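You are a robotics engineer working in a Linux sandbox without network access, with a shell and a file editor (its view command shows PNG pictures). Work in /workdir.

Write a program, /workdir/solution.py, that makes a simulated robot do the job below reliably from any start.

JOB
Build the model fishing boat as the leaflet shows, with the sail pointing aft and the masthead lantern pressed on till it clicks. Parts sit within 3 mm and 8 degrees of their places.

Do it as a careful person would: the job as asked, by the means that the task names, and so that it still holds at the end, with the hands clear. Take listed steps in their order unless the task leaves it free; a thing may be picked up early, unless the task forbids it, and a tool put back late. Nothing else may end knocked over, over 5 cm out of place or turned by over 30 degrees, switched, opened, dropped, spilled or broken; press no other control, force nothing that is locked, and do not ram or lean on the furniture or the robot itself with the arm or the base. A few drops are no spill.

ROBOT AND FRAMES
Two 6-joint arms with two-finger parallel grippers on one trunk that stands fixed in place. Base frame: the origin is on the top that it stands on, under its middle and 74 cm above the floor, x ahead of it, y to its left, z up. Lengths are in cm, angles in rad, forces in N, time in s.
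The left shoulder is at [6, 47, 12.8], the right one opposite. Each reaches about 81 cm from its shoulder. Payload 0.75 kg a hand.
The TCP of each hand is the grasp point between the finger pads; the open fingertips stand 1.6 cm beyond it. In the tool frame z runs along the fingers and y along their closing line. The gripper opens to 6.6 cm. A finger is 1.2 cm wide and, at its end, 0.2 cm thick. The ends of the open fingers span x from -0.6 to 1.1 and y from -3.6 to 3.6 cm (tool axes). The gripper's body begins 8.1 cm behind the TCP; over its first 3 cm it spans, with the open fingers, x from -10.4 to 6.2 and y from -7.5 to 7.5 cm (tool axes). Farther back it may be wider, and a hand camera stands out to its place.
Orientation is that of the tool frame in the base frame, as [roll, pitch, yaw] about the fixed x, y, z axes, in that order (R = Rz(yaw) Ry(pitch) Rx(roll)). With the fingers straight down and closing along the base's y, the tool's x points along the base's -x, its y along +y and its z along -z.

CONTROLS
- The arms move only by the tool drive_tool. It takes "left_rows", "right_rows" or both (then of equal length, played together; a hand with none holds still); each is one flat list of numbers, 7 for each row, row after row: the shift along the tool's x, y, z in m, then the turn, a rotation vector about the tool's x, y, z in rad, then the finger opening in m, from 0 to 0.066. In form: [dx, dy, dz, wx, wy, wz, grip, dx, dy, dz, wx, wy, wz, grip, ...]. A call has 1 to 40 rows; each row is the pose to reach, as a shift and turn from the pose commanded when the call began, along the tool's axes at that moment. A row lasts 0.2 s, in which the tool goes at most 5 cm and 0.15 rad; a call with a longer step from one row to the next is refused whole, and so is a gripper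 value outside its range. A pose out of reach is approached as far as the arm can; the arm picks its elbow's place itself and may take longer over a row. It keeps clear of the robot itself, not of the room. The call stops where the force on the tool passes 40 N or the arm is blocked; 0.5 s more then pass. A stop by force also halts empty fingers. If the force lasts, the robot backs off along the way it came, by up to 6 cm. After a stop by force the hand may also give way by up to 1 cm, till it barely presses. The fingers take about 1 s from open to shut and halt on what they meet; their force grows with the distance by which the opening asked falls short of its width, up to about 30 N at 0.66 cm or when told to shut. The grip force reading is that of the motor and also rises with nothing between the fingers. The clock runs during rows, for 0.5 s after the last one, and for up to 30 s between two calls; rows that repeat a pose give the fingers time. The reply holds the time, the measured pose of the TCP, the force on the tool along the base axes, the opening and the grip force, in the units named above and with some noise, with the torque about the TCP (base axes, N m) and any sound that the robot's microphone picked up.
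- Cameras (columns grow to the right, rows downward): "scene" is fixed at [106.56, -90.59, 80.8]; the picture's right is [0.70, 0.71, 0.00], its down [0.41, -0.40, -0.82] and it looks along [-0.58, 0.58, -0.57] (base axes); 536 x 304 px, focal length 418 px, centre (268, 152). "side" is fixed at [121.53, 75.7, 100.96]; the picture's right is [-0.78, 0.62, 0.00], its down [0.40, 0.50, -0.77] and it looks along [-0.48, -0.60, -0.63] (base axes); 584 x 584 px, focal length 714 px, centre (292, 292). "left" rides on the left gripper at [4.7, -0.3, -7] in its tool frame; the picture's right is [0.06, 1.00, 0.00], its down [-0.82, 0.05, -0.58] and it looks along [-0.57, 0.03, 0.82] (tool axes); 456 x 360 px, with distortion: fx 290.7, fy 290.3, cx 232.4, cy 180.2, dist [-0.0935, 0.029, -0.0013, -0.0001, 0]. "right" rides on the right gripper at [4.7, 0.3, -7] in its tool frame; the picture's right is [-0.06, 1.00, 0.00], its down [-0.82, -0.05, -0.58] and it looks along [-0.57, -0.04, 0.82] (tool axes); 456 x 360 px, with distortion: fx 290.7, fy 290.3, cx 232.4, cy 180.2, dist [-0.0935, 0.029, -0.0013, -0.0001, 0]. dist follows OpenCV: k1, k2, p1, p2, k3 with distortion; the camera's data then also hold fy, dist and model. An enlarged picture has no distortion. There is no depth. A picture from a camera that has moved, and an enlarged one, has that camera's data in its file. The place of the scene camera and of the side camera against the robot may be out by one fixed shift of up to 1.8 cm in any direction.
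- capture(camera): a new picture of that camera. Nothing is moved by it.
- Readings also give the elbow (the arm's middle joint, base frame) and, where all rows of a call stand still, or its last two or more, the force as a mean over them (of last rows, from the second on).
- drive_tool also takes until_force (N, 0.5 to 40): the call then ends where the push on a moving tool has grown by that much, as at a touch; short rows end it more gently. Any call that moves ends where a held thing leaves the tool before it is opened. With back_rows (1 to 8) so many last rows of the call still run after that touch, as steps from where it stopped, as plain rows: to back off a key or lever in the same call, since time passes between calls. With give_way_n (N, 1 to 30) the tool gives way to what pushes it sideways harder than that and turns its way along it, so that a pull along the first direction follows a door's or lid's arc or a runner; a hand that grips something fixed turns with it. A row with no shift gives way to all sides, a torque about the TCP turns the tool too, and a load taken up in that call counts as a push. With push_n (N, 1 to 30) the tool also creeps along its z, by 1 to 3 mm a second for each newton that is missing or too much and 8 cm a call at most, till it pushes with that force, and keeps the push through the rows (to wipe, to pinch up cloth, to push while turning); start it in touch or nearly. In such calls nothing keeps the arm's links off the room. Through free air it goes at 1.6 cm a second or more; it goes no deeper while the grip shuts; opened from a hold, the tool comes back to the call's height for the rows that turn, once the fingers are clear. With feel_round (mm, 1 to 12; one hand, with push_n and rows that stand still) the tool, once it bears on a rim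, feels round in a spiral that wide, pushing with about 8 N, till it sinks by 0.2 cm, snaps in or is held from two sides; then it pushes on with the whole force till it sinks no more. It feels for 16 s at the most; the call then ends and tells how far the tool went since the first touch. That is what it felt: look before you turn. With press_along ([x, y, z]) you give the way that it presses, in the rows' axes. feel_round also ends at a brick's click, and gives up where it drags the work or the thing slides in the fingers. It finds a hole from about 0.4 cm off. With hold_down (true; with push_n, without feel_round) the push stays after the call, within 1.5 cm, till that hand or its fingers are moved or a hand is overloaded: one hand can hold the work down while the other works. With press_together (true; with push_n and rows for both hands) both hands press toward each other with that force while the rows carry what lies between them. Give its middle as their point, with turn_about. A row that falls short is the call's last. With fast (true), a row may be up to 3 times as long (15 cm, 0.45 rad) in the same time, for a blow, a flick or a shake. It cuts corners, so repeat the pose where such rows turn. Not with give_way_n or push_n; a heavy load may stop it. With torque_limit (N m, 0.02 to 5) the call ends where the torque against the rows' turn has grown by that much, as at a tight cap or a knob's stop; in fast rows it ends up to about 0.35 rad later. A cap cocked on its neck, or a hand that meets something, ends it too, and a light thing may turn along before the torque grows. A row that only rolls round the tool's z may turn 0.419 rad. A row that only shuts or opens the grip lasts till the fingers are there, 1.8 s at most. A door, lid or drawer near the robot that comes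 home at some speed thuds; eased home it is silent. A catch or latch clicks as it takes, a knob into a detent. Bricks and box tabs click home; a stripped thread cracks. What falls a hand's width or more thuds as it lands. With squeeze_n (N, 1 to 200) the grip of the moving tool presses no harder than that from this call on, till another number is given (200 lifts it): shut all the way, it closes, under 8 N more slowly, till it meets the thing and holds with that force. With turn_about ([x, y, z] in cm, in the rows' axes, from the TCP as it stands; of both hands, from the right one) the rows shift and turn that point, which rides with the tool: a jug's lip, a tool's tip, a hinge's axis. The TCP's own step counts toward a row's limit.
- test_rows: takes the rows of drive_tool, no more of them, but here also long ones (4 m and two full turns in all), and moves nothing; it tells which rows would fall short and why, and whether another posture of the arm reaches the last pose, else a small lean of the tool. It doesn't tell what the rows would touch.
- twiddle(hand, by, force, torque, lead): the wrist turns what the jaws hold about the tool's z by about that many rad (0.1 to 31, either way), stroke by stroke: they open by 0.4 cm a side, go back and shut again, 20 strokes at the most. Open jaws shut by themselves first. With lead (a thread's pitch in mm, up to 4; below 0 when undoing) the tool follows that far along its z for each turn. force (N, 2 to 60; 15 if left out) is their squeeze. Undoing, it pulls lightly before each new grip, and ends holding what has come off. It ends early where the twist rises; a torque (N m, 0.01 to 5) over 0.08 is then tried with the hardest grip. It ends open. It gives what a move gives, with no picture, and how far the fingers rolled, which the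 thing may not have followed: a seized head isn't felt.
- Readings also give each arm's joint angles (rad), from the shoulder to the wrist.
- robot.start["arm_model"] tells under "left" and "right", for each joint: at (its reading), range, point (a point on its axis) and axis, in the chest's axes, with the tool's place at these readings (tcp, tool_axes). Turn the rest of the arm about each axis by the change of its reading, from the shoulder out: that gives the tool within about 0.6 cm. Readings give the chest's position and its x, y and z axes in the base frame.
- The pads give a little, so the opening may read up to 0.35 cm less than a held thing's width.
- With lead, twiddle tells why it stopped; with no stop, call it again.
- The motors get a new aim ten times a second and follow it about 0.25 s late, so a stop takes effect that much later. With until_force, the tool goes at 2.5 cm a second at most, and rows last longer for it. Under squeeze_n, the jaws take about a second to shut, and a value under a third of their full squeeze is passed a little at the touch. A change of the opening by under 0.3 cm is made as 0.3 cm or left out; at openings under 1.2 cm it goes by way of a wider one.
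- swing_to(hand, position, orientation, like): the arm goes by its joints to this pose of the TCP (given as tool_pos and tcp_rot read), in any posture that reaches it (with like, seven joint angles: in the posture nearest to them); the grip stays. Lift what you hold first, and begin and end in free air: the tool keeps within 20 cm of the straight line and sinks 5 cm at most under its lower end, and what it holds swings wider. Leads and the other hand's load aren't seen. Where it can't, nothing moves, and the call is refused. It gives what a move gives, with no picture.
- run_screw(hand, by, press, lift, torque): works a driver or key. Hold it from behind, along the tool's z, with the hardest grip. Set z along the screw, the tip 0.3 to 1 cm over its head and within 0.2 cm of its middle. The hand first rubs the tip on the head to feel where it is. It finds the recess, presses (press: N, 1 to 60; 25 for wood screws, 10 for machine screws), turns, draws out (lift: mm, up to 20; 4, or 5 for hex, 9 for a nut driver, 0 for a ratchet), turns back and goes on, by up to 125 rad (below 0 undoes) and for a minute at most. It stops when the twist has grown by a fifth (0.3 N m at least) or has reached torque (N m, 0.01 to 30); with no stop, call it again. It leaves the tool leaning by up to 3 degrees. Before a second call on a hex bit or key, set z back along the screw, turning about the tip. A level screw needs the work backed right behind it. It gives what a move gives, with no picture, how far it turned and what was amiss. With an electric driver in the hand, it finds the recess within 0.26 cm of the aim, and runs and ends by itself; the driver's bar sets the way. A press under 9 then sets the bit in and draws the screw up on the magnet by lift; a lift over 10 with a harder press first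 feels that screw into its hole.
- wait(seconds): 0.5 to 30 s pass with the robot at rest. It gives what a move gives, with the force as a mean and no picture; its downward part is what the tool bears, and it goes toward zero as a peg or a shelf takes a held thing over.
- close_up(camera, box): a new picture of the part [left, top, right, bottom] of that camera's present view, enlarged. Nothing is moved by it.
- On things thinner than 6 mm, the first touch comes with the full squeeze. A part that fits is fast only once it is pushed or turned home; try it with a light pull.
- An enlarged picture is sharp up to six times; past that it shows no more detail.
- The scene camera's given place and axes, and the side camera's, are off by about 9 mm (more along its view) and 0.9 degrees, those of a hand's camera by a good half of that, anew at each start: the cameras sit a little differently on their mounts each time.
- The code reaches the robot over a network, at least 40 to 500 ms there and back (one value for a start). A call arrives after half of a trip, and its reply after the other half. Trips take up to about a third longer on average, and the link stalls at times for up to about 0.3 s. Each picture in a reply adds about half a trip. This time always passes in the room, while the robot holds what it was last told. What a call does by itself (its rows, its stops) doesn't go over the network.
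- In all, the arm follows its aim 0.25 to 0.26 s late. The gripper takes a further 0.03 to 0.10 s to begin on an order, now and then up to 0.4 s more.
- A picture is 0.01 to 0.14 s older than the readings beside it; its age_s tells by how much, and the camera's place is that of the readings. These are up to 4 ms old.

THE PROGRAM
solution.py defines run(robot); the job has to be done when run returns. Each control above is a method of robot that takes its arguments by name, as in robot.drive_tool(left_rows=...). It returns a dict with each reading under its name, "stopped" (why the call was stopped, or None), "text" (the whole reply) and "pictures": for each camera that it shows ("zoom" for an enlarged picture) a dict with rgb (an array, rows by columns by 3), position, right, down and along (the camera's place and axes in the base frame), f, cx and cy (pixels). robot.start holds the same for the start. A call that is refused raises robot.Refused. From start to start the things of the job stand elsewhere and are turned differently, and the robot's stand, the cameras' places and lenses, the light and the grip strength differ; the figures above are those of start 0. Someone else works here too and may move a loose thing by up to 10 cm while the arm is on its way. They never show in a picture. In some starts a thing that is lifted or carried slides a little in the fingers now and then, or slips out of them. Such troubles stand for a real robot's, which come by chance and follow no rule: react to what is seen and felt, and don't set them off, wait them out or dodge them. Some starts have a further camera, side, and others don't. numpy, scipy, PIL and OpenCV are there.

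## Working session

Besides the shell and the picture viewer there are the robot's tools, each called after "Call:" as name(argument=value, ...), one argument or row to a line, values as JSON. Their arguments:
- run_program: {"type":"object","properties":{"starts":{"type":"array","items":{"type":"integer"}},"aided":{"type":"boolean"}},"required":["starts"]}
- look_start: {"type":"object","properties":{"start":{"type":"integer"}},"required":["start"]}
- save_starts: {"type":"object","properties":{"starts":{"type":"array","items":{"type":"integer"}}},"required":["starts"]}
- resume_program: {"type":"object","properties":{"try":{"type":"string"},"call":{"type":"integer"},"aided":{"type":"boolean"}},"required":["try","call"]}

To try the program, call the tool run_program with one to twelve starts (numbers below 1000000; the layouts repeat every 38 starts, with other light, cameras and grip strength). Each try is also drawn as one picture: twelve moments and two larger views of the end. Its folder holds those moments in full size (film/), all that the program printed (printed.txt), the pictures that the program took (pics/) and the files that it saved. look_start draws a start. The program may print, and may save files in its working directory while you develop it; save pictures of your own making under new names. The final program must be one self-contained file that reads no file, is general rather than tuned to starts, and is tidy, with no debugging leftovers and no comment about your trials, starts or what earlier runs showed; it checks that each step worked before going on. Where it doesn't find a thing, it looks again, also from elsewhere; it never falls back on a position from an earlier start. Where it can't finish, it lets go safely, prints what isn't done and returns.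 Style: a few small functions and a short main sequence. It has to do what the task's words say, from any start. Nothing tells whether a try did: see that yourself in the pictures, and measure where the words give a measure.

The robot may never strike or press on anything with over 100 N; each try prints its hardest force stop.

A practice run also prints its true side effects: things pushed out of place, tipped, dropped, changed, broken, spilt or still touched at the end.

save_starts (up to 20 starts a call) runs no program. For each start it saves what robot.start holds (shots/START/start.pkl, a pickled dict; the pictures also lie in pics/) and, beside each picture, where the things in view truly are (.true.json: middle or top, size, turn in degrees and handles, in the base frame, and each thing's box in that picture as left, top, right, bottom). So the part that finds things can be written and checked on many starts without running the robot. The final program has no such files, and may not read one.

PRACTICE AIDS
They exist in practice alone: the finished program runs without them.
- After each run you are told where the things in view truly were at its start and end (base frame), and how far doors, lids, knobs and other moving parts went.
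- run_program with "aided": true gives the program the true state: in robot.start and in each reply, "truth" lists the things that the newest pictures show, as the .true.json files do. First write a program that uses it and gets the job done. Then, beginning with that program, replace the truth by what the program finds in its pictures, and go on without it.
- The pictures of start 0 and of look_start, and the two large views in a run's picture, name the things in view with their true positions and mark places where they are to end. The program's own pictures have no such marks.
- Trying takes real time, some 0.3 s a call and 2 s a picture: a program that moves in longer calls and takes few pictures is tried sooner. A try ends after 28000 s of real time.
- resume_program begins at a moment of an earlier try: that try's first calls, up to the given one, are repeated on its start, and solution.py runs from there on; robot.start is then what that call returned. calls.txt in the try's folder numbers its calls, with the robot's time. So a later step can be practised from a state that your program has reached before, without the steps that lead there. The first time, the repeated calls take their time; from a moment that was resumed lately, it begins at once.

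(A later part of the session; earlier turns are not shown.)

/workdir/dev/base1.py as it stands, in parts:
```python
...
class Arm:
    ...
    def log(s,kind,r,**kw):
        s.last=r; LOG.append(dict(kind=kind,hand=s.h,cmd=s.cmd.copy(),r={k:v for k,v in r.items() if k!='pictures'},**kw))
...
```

View /workdir/tmp/a.png

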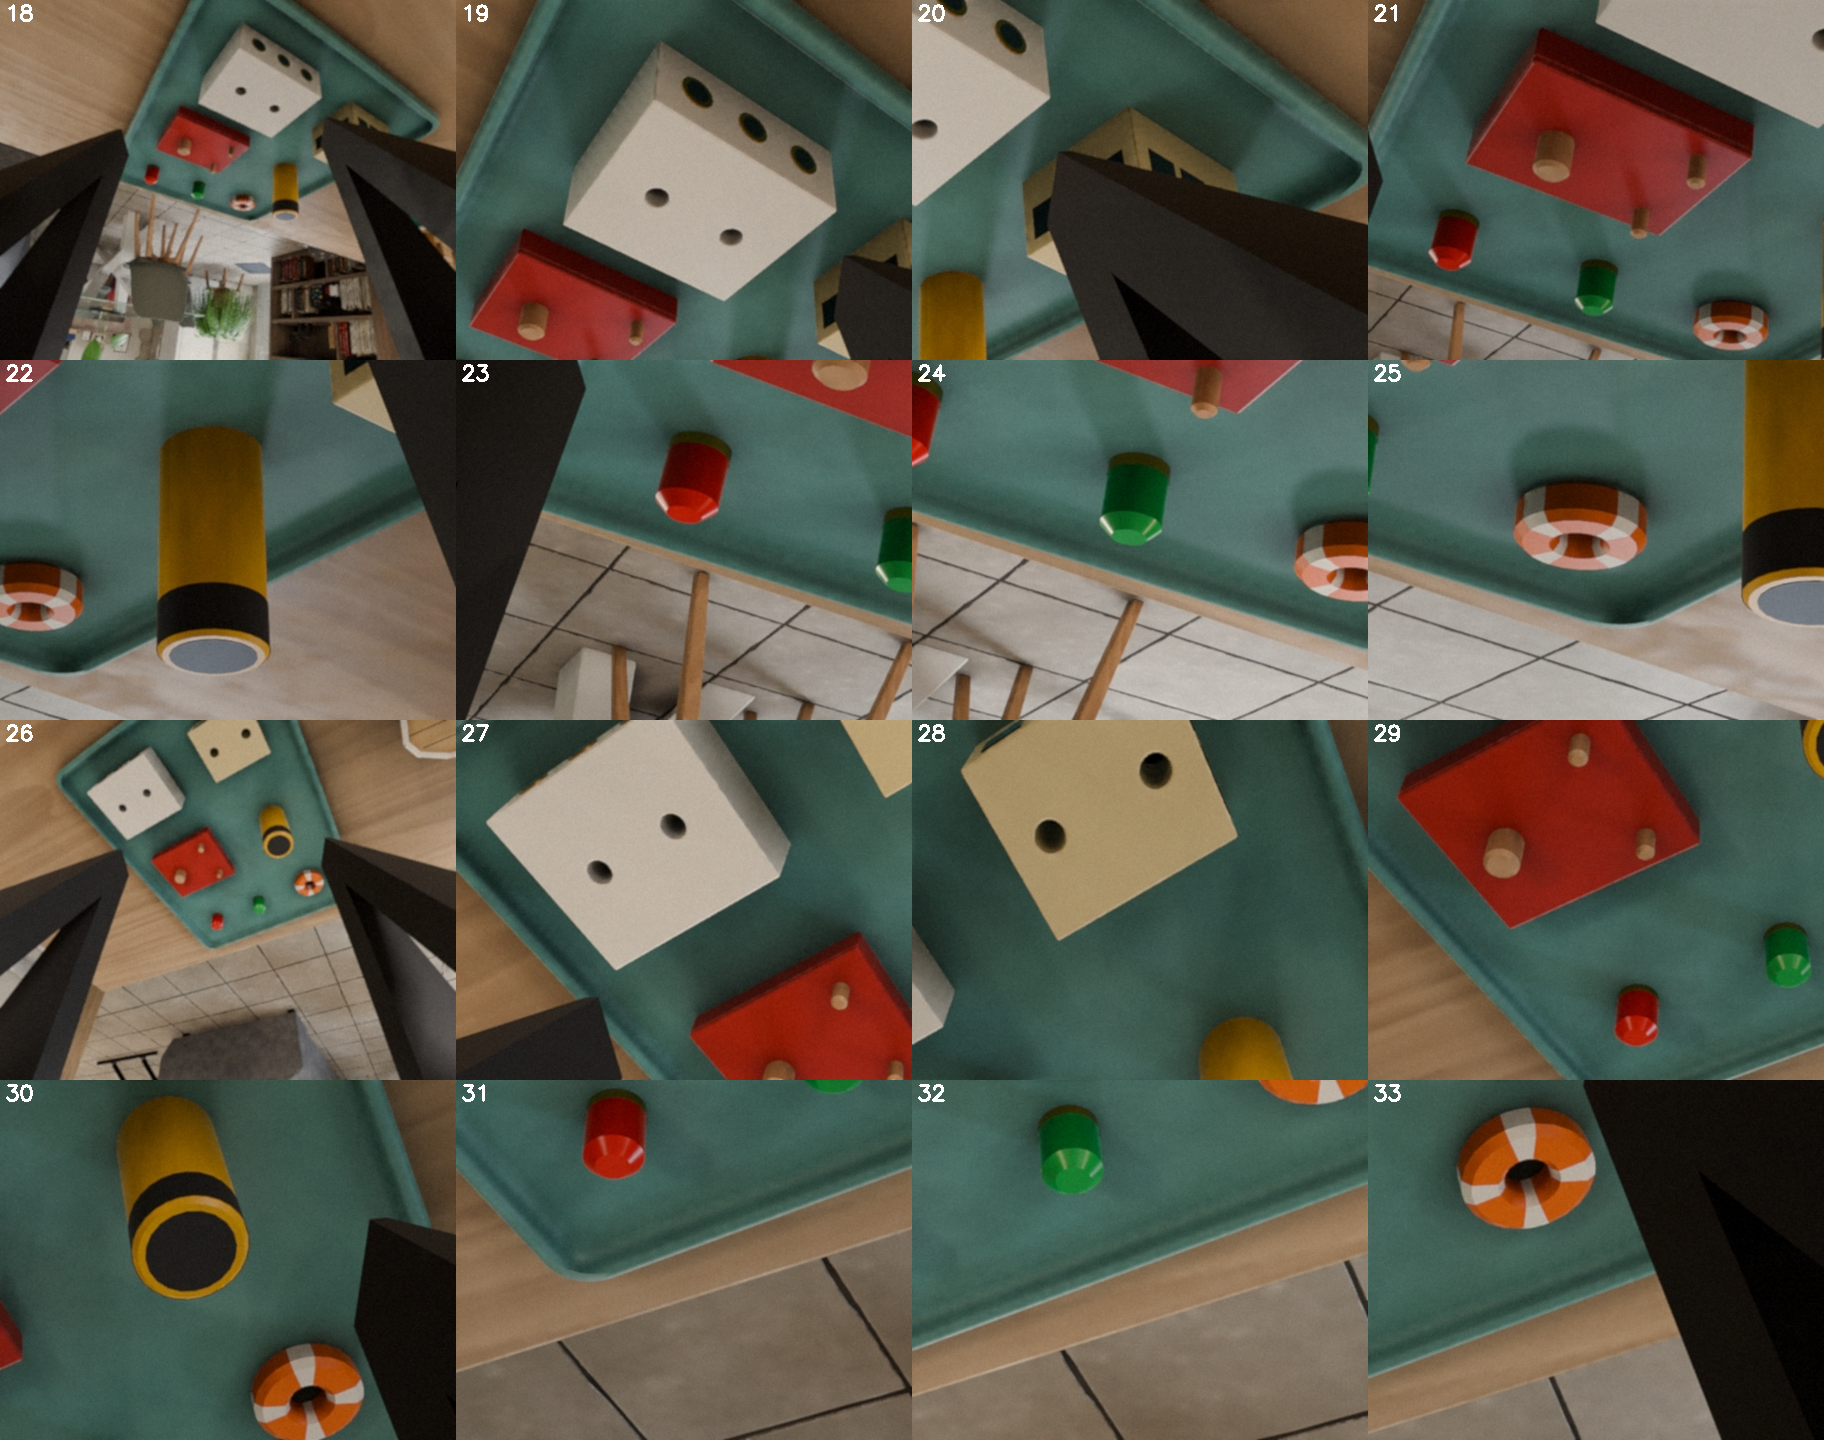

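View /workdir/tmp/b.png

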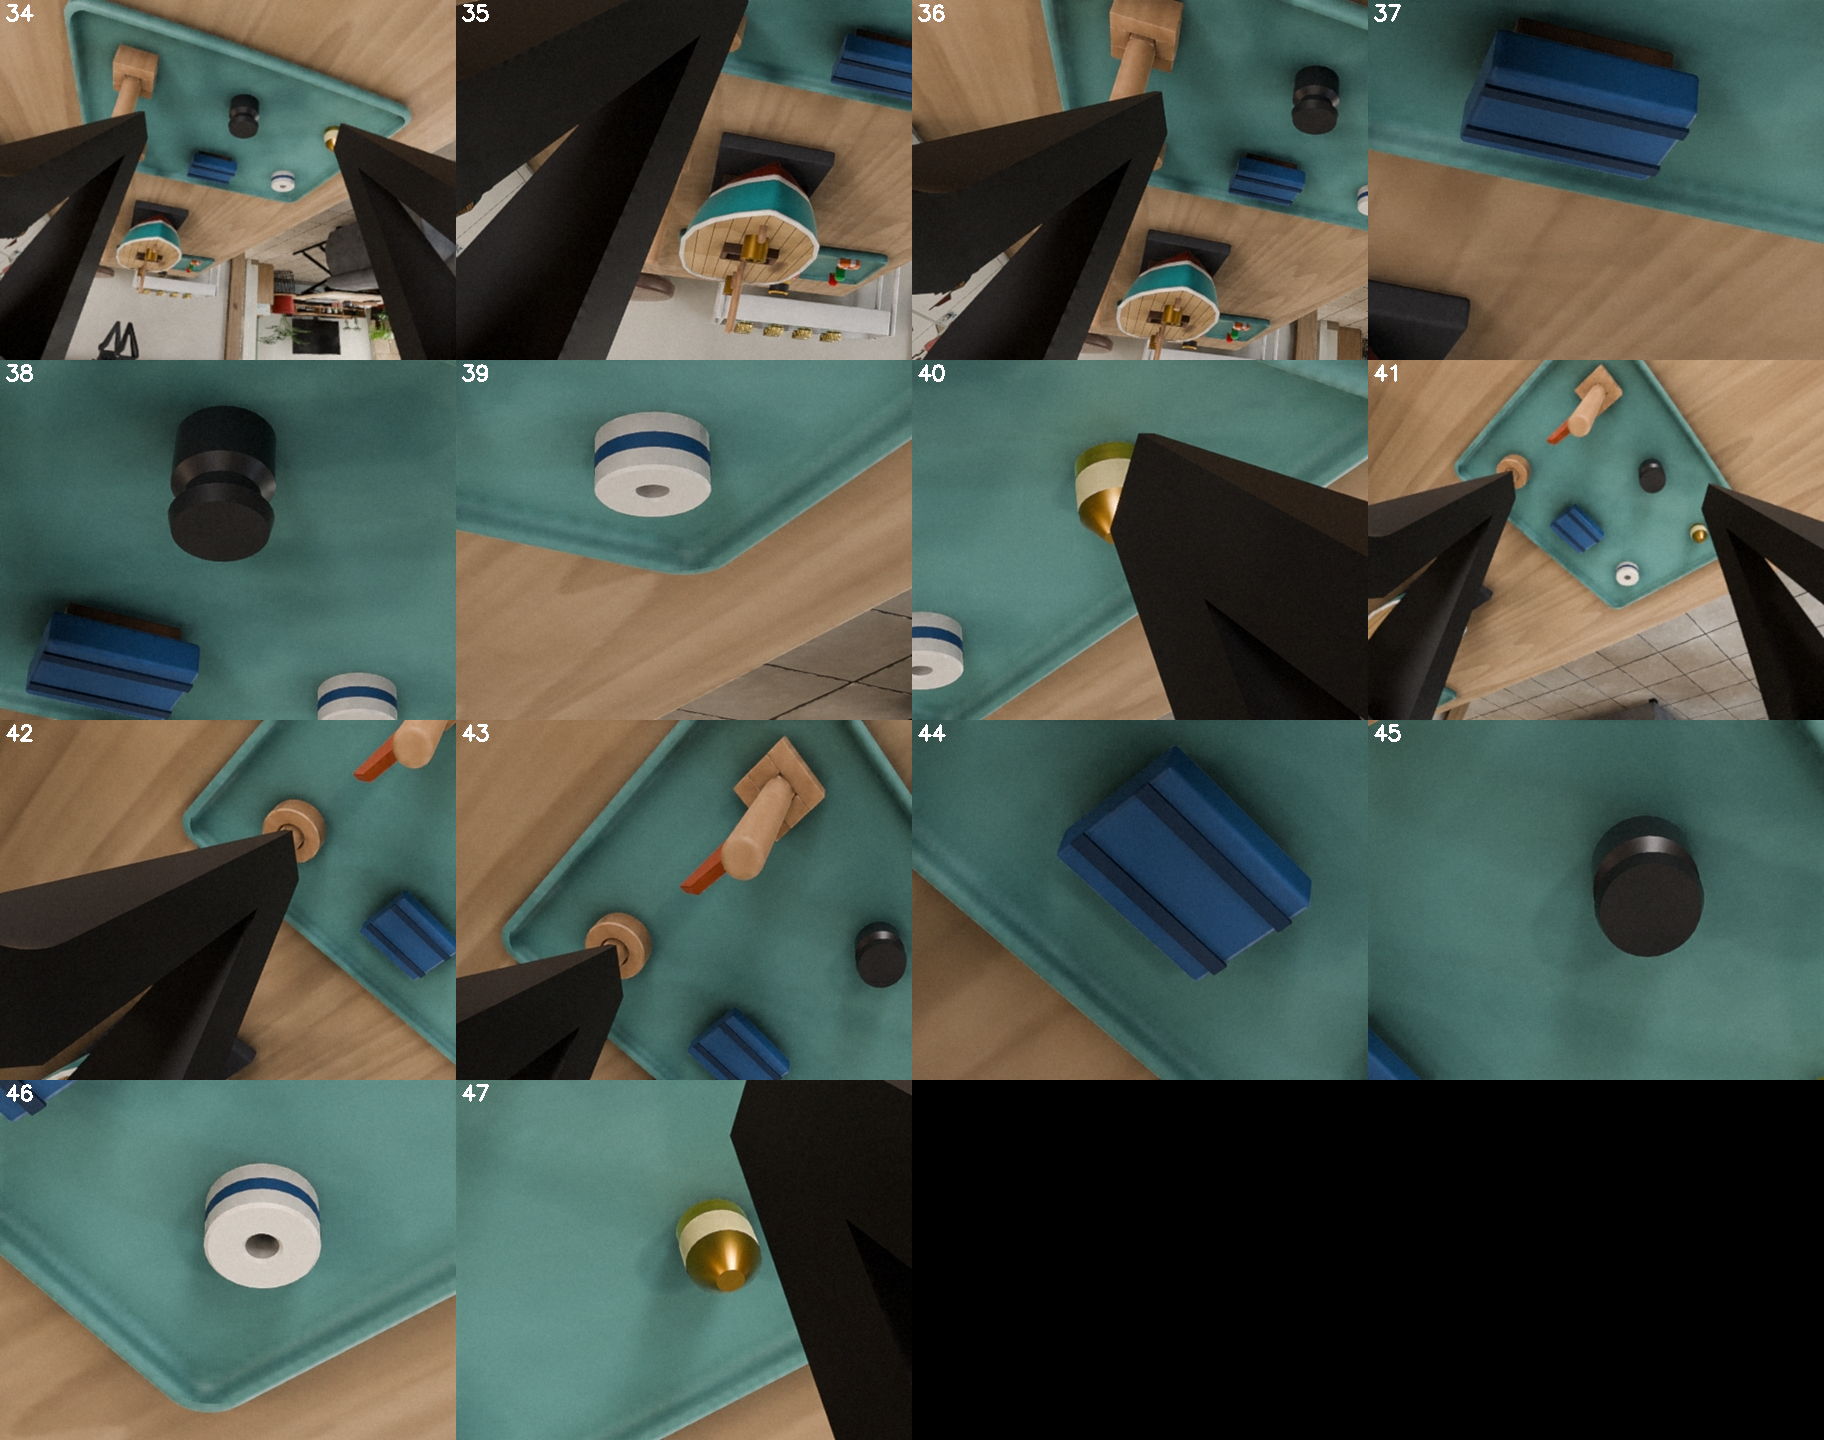

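View /workdir/tmp/c.png

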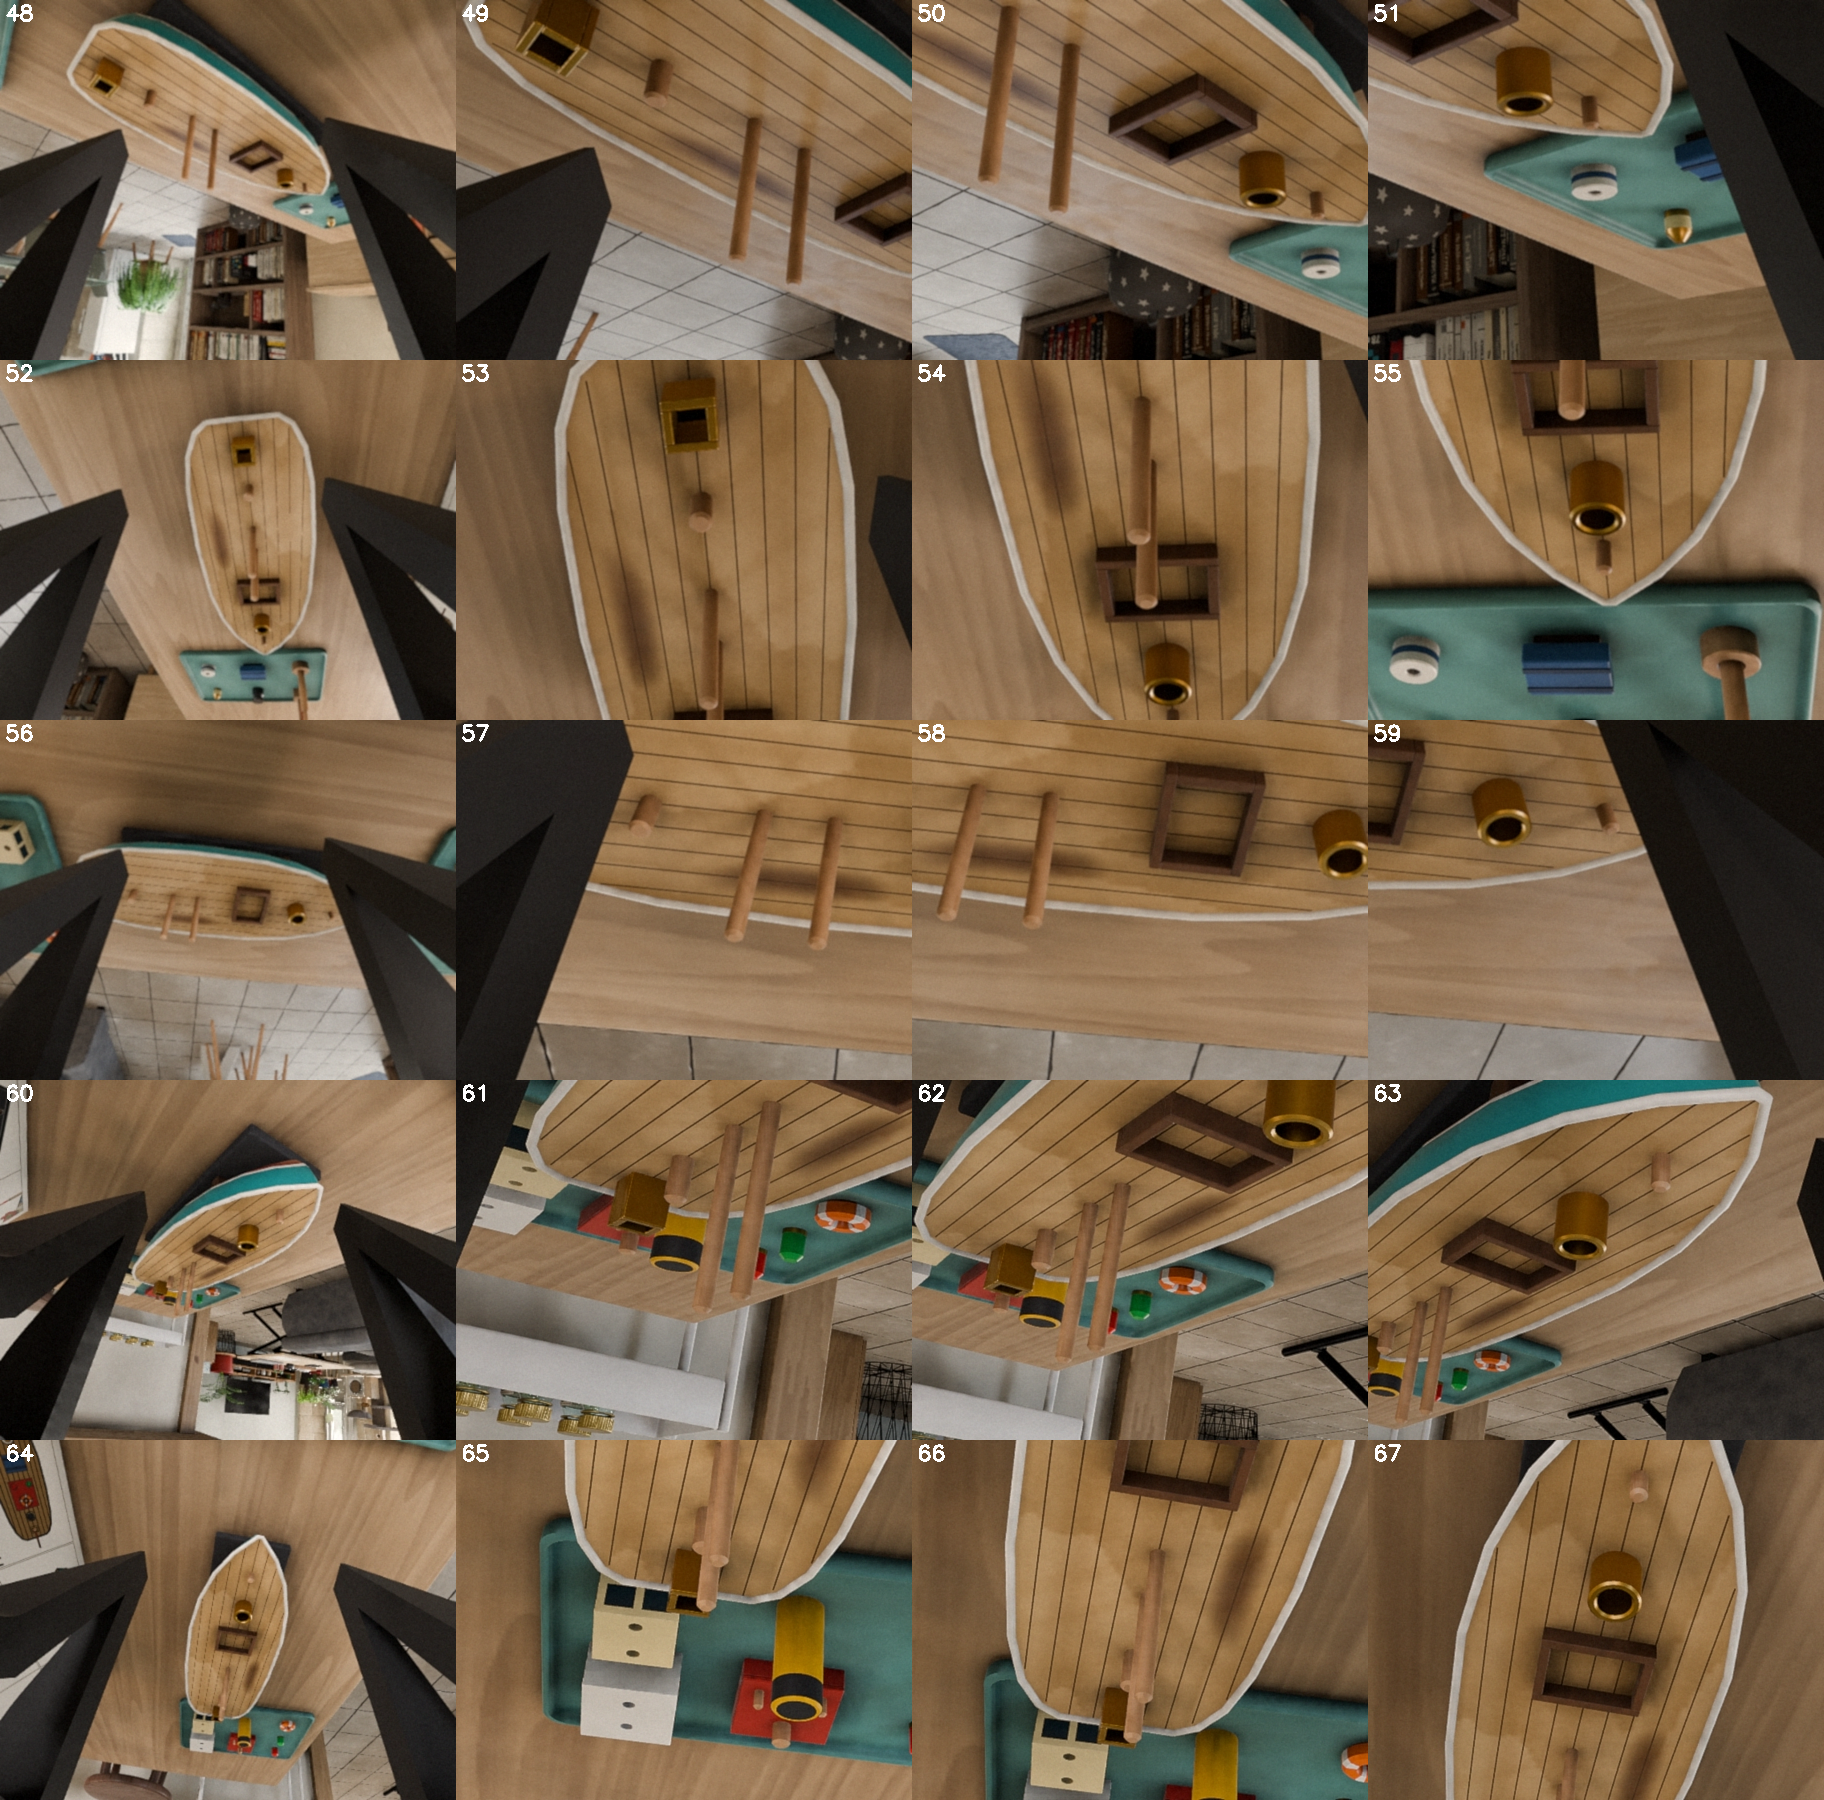

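```bash
cd /workdir
python - <<'E'
import pickle,cv2,numpy as np
L=pickle.load(open('runs/006_start0/log.pkl','rb'))
P=[e for e in L if e['kind']=='pic']
out=[]
for i in (1,):
    p=P[i]['p']; s=50
    X,Y=np.meshgrid(np.arange(-18,18,1/s),np.arange(8,-8,-1/s))
    W=np.stack([49-Y,-5+X,X*0+6.2],-1)-p['position']; z=W@p['along']
    im=cv2.remap(p['rgb'][:,:,::-1],np.float32(p['cx']+p['f']*(W@p['right'])/z),np.float32(p['cy']+p['f']*(W@p['down'])/z),cv2.INTER_CUBIC)
    for x in range(-18,18):
        for y in range(-8,8): cv2.circle(im,((x+18)*s,(8-y)*s),3 if x%5==0 and y%5==0 else 1,(255,0,0),-1)
    out.append(im)
cv2.imwrite('tmp/a.png',np.vstack(out))
for i in (52,53,54): print(P[i]['box'],{k:v for k,v in P[i]['p'].items() if k!='rgb'})
E
```

```text
None {'position': array([ 48.4 , -27.26,  27.42]), 'right': array([-0.9886,  0.1477,  0.0287]), 'down': array([0.1325, 0.7638, 0.6318]), 'along': array([ 0.0714,  0.6284, -0.7746]), 'f': 290.7, 'cx': 232.4, 'cy': 180.2, 'fy': 290.3, 'dist': array([-0.0935,  0.029 , -0.0013, -0.0001,  0.    ]), 'model': 'radial', 'age_s': 0.025}
[np.float64(163.8956087863857), np.float64(68.47191080156267), np.float64(318.01203357514936), np.float64(222.58833559032632)] {'position': array([ 48.4 , -27.26,  27.42]), 'right': array([-0.9886,  0.1477,  0.0287]), 'down': array([0.1325, 0.7638, 0.6318]), 'along': array([ 0.0714,  0.6284, -0.7746]), 'f': 665.8, 'cx': 207.7, 'cy': 261.1, 'age_s': 0.038}
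[np.float64(188.76277313788472), np.float64(152.99109550721428), np.float64(314.87062723799505), np.float64(279.0989496073246)] {'position': array([ 48.4 , -27.26,  27.42]), 'right': array([-0.9886,  0.1477,  0.0287]), 'down': array([0.1325, 0.7638, 0.6318]), 'along': array([ 0.0714,  0.6284, -0.7746]), 'f': 814.1, 'cx': 172.0, 'cy': 76.7, 'age_s': 0.037}
```

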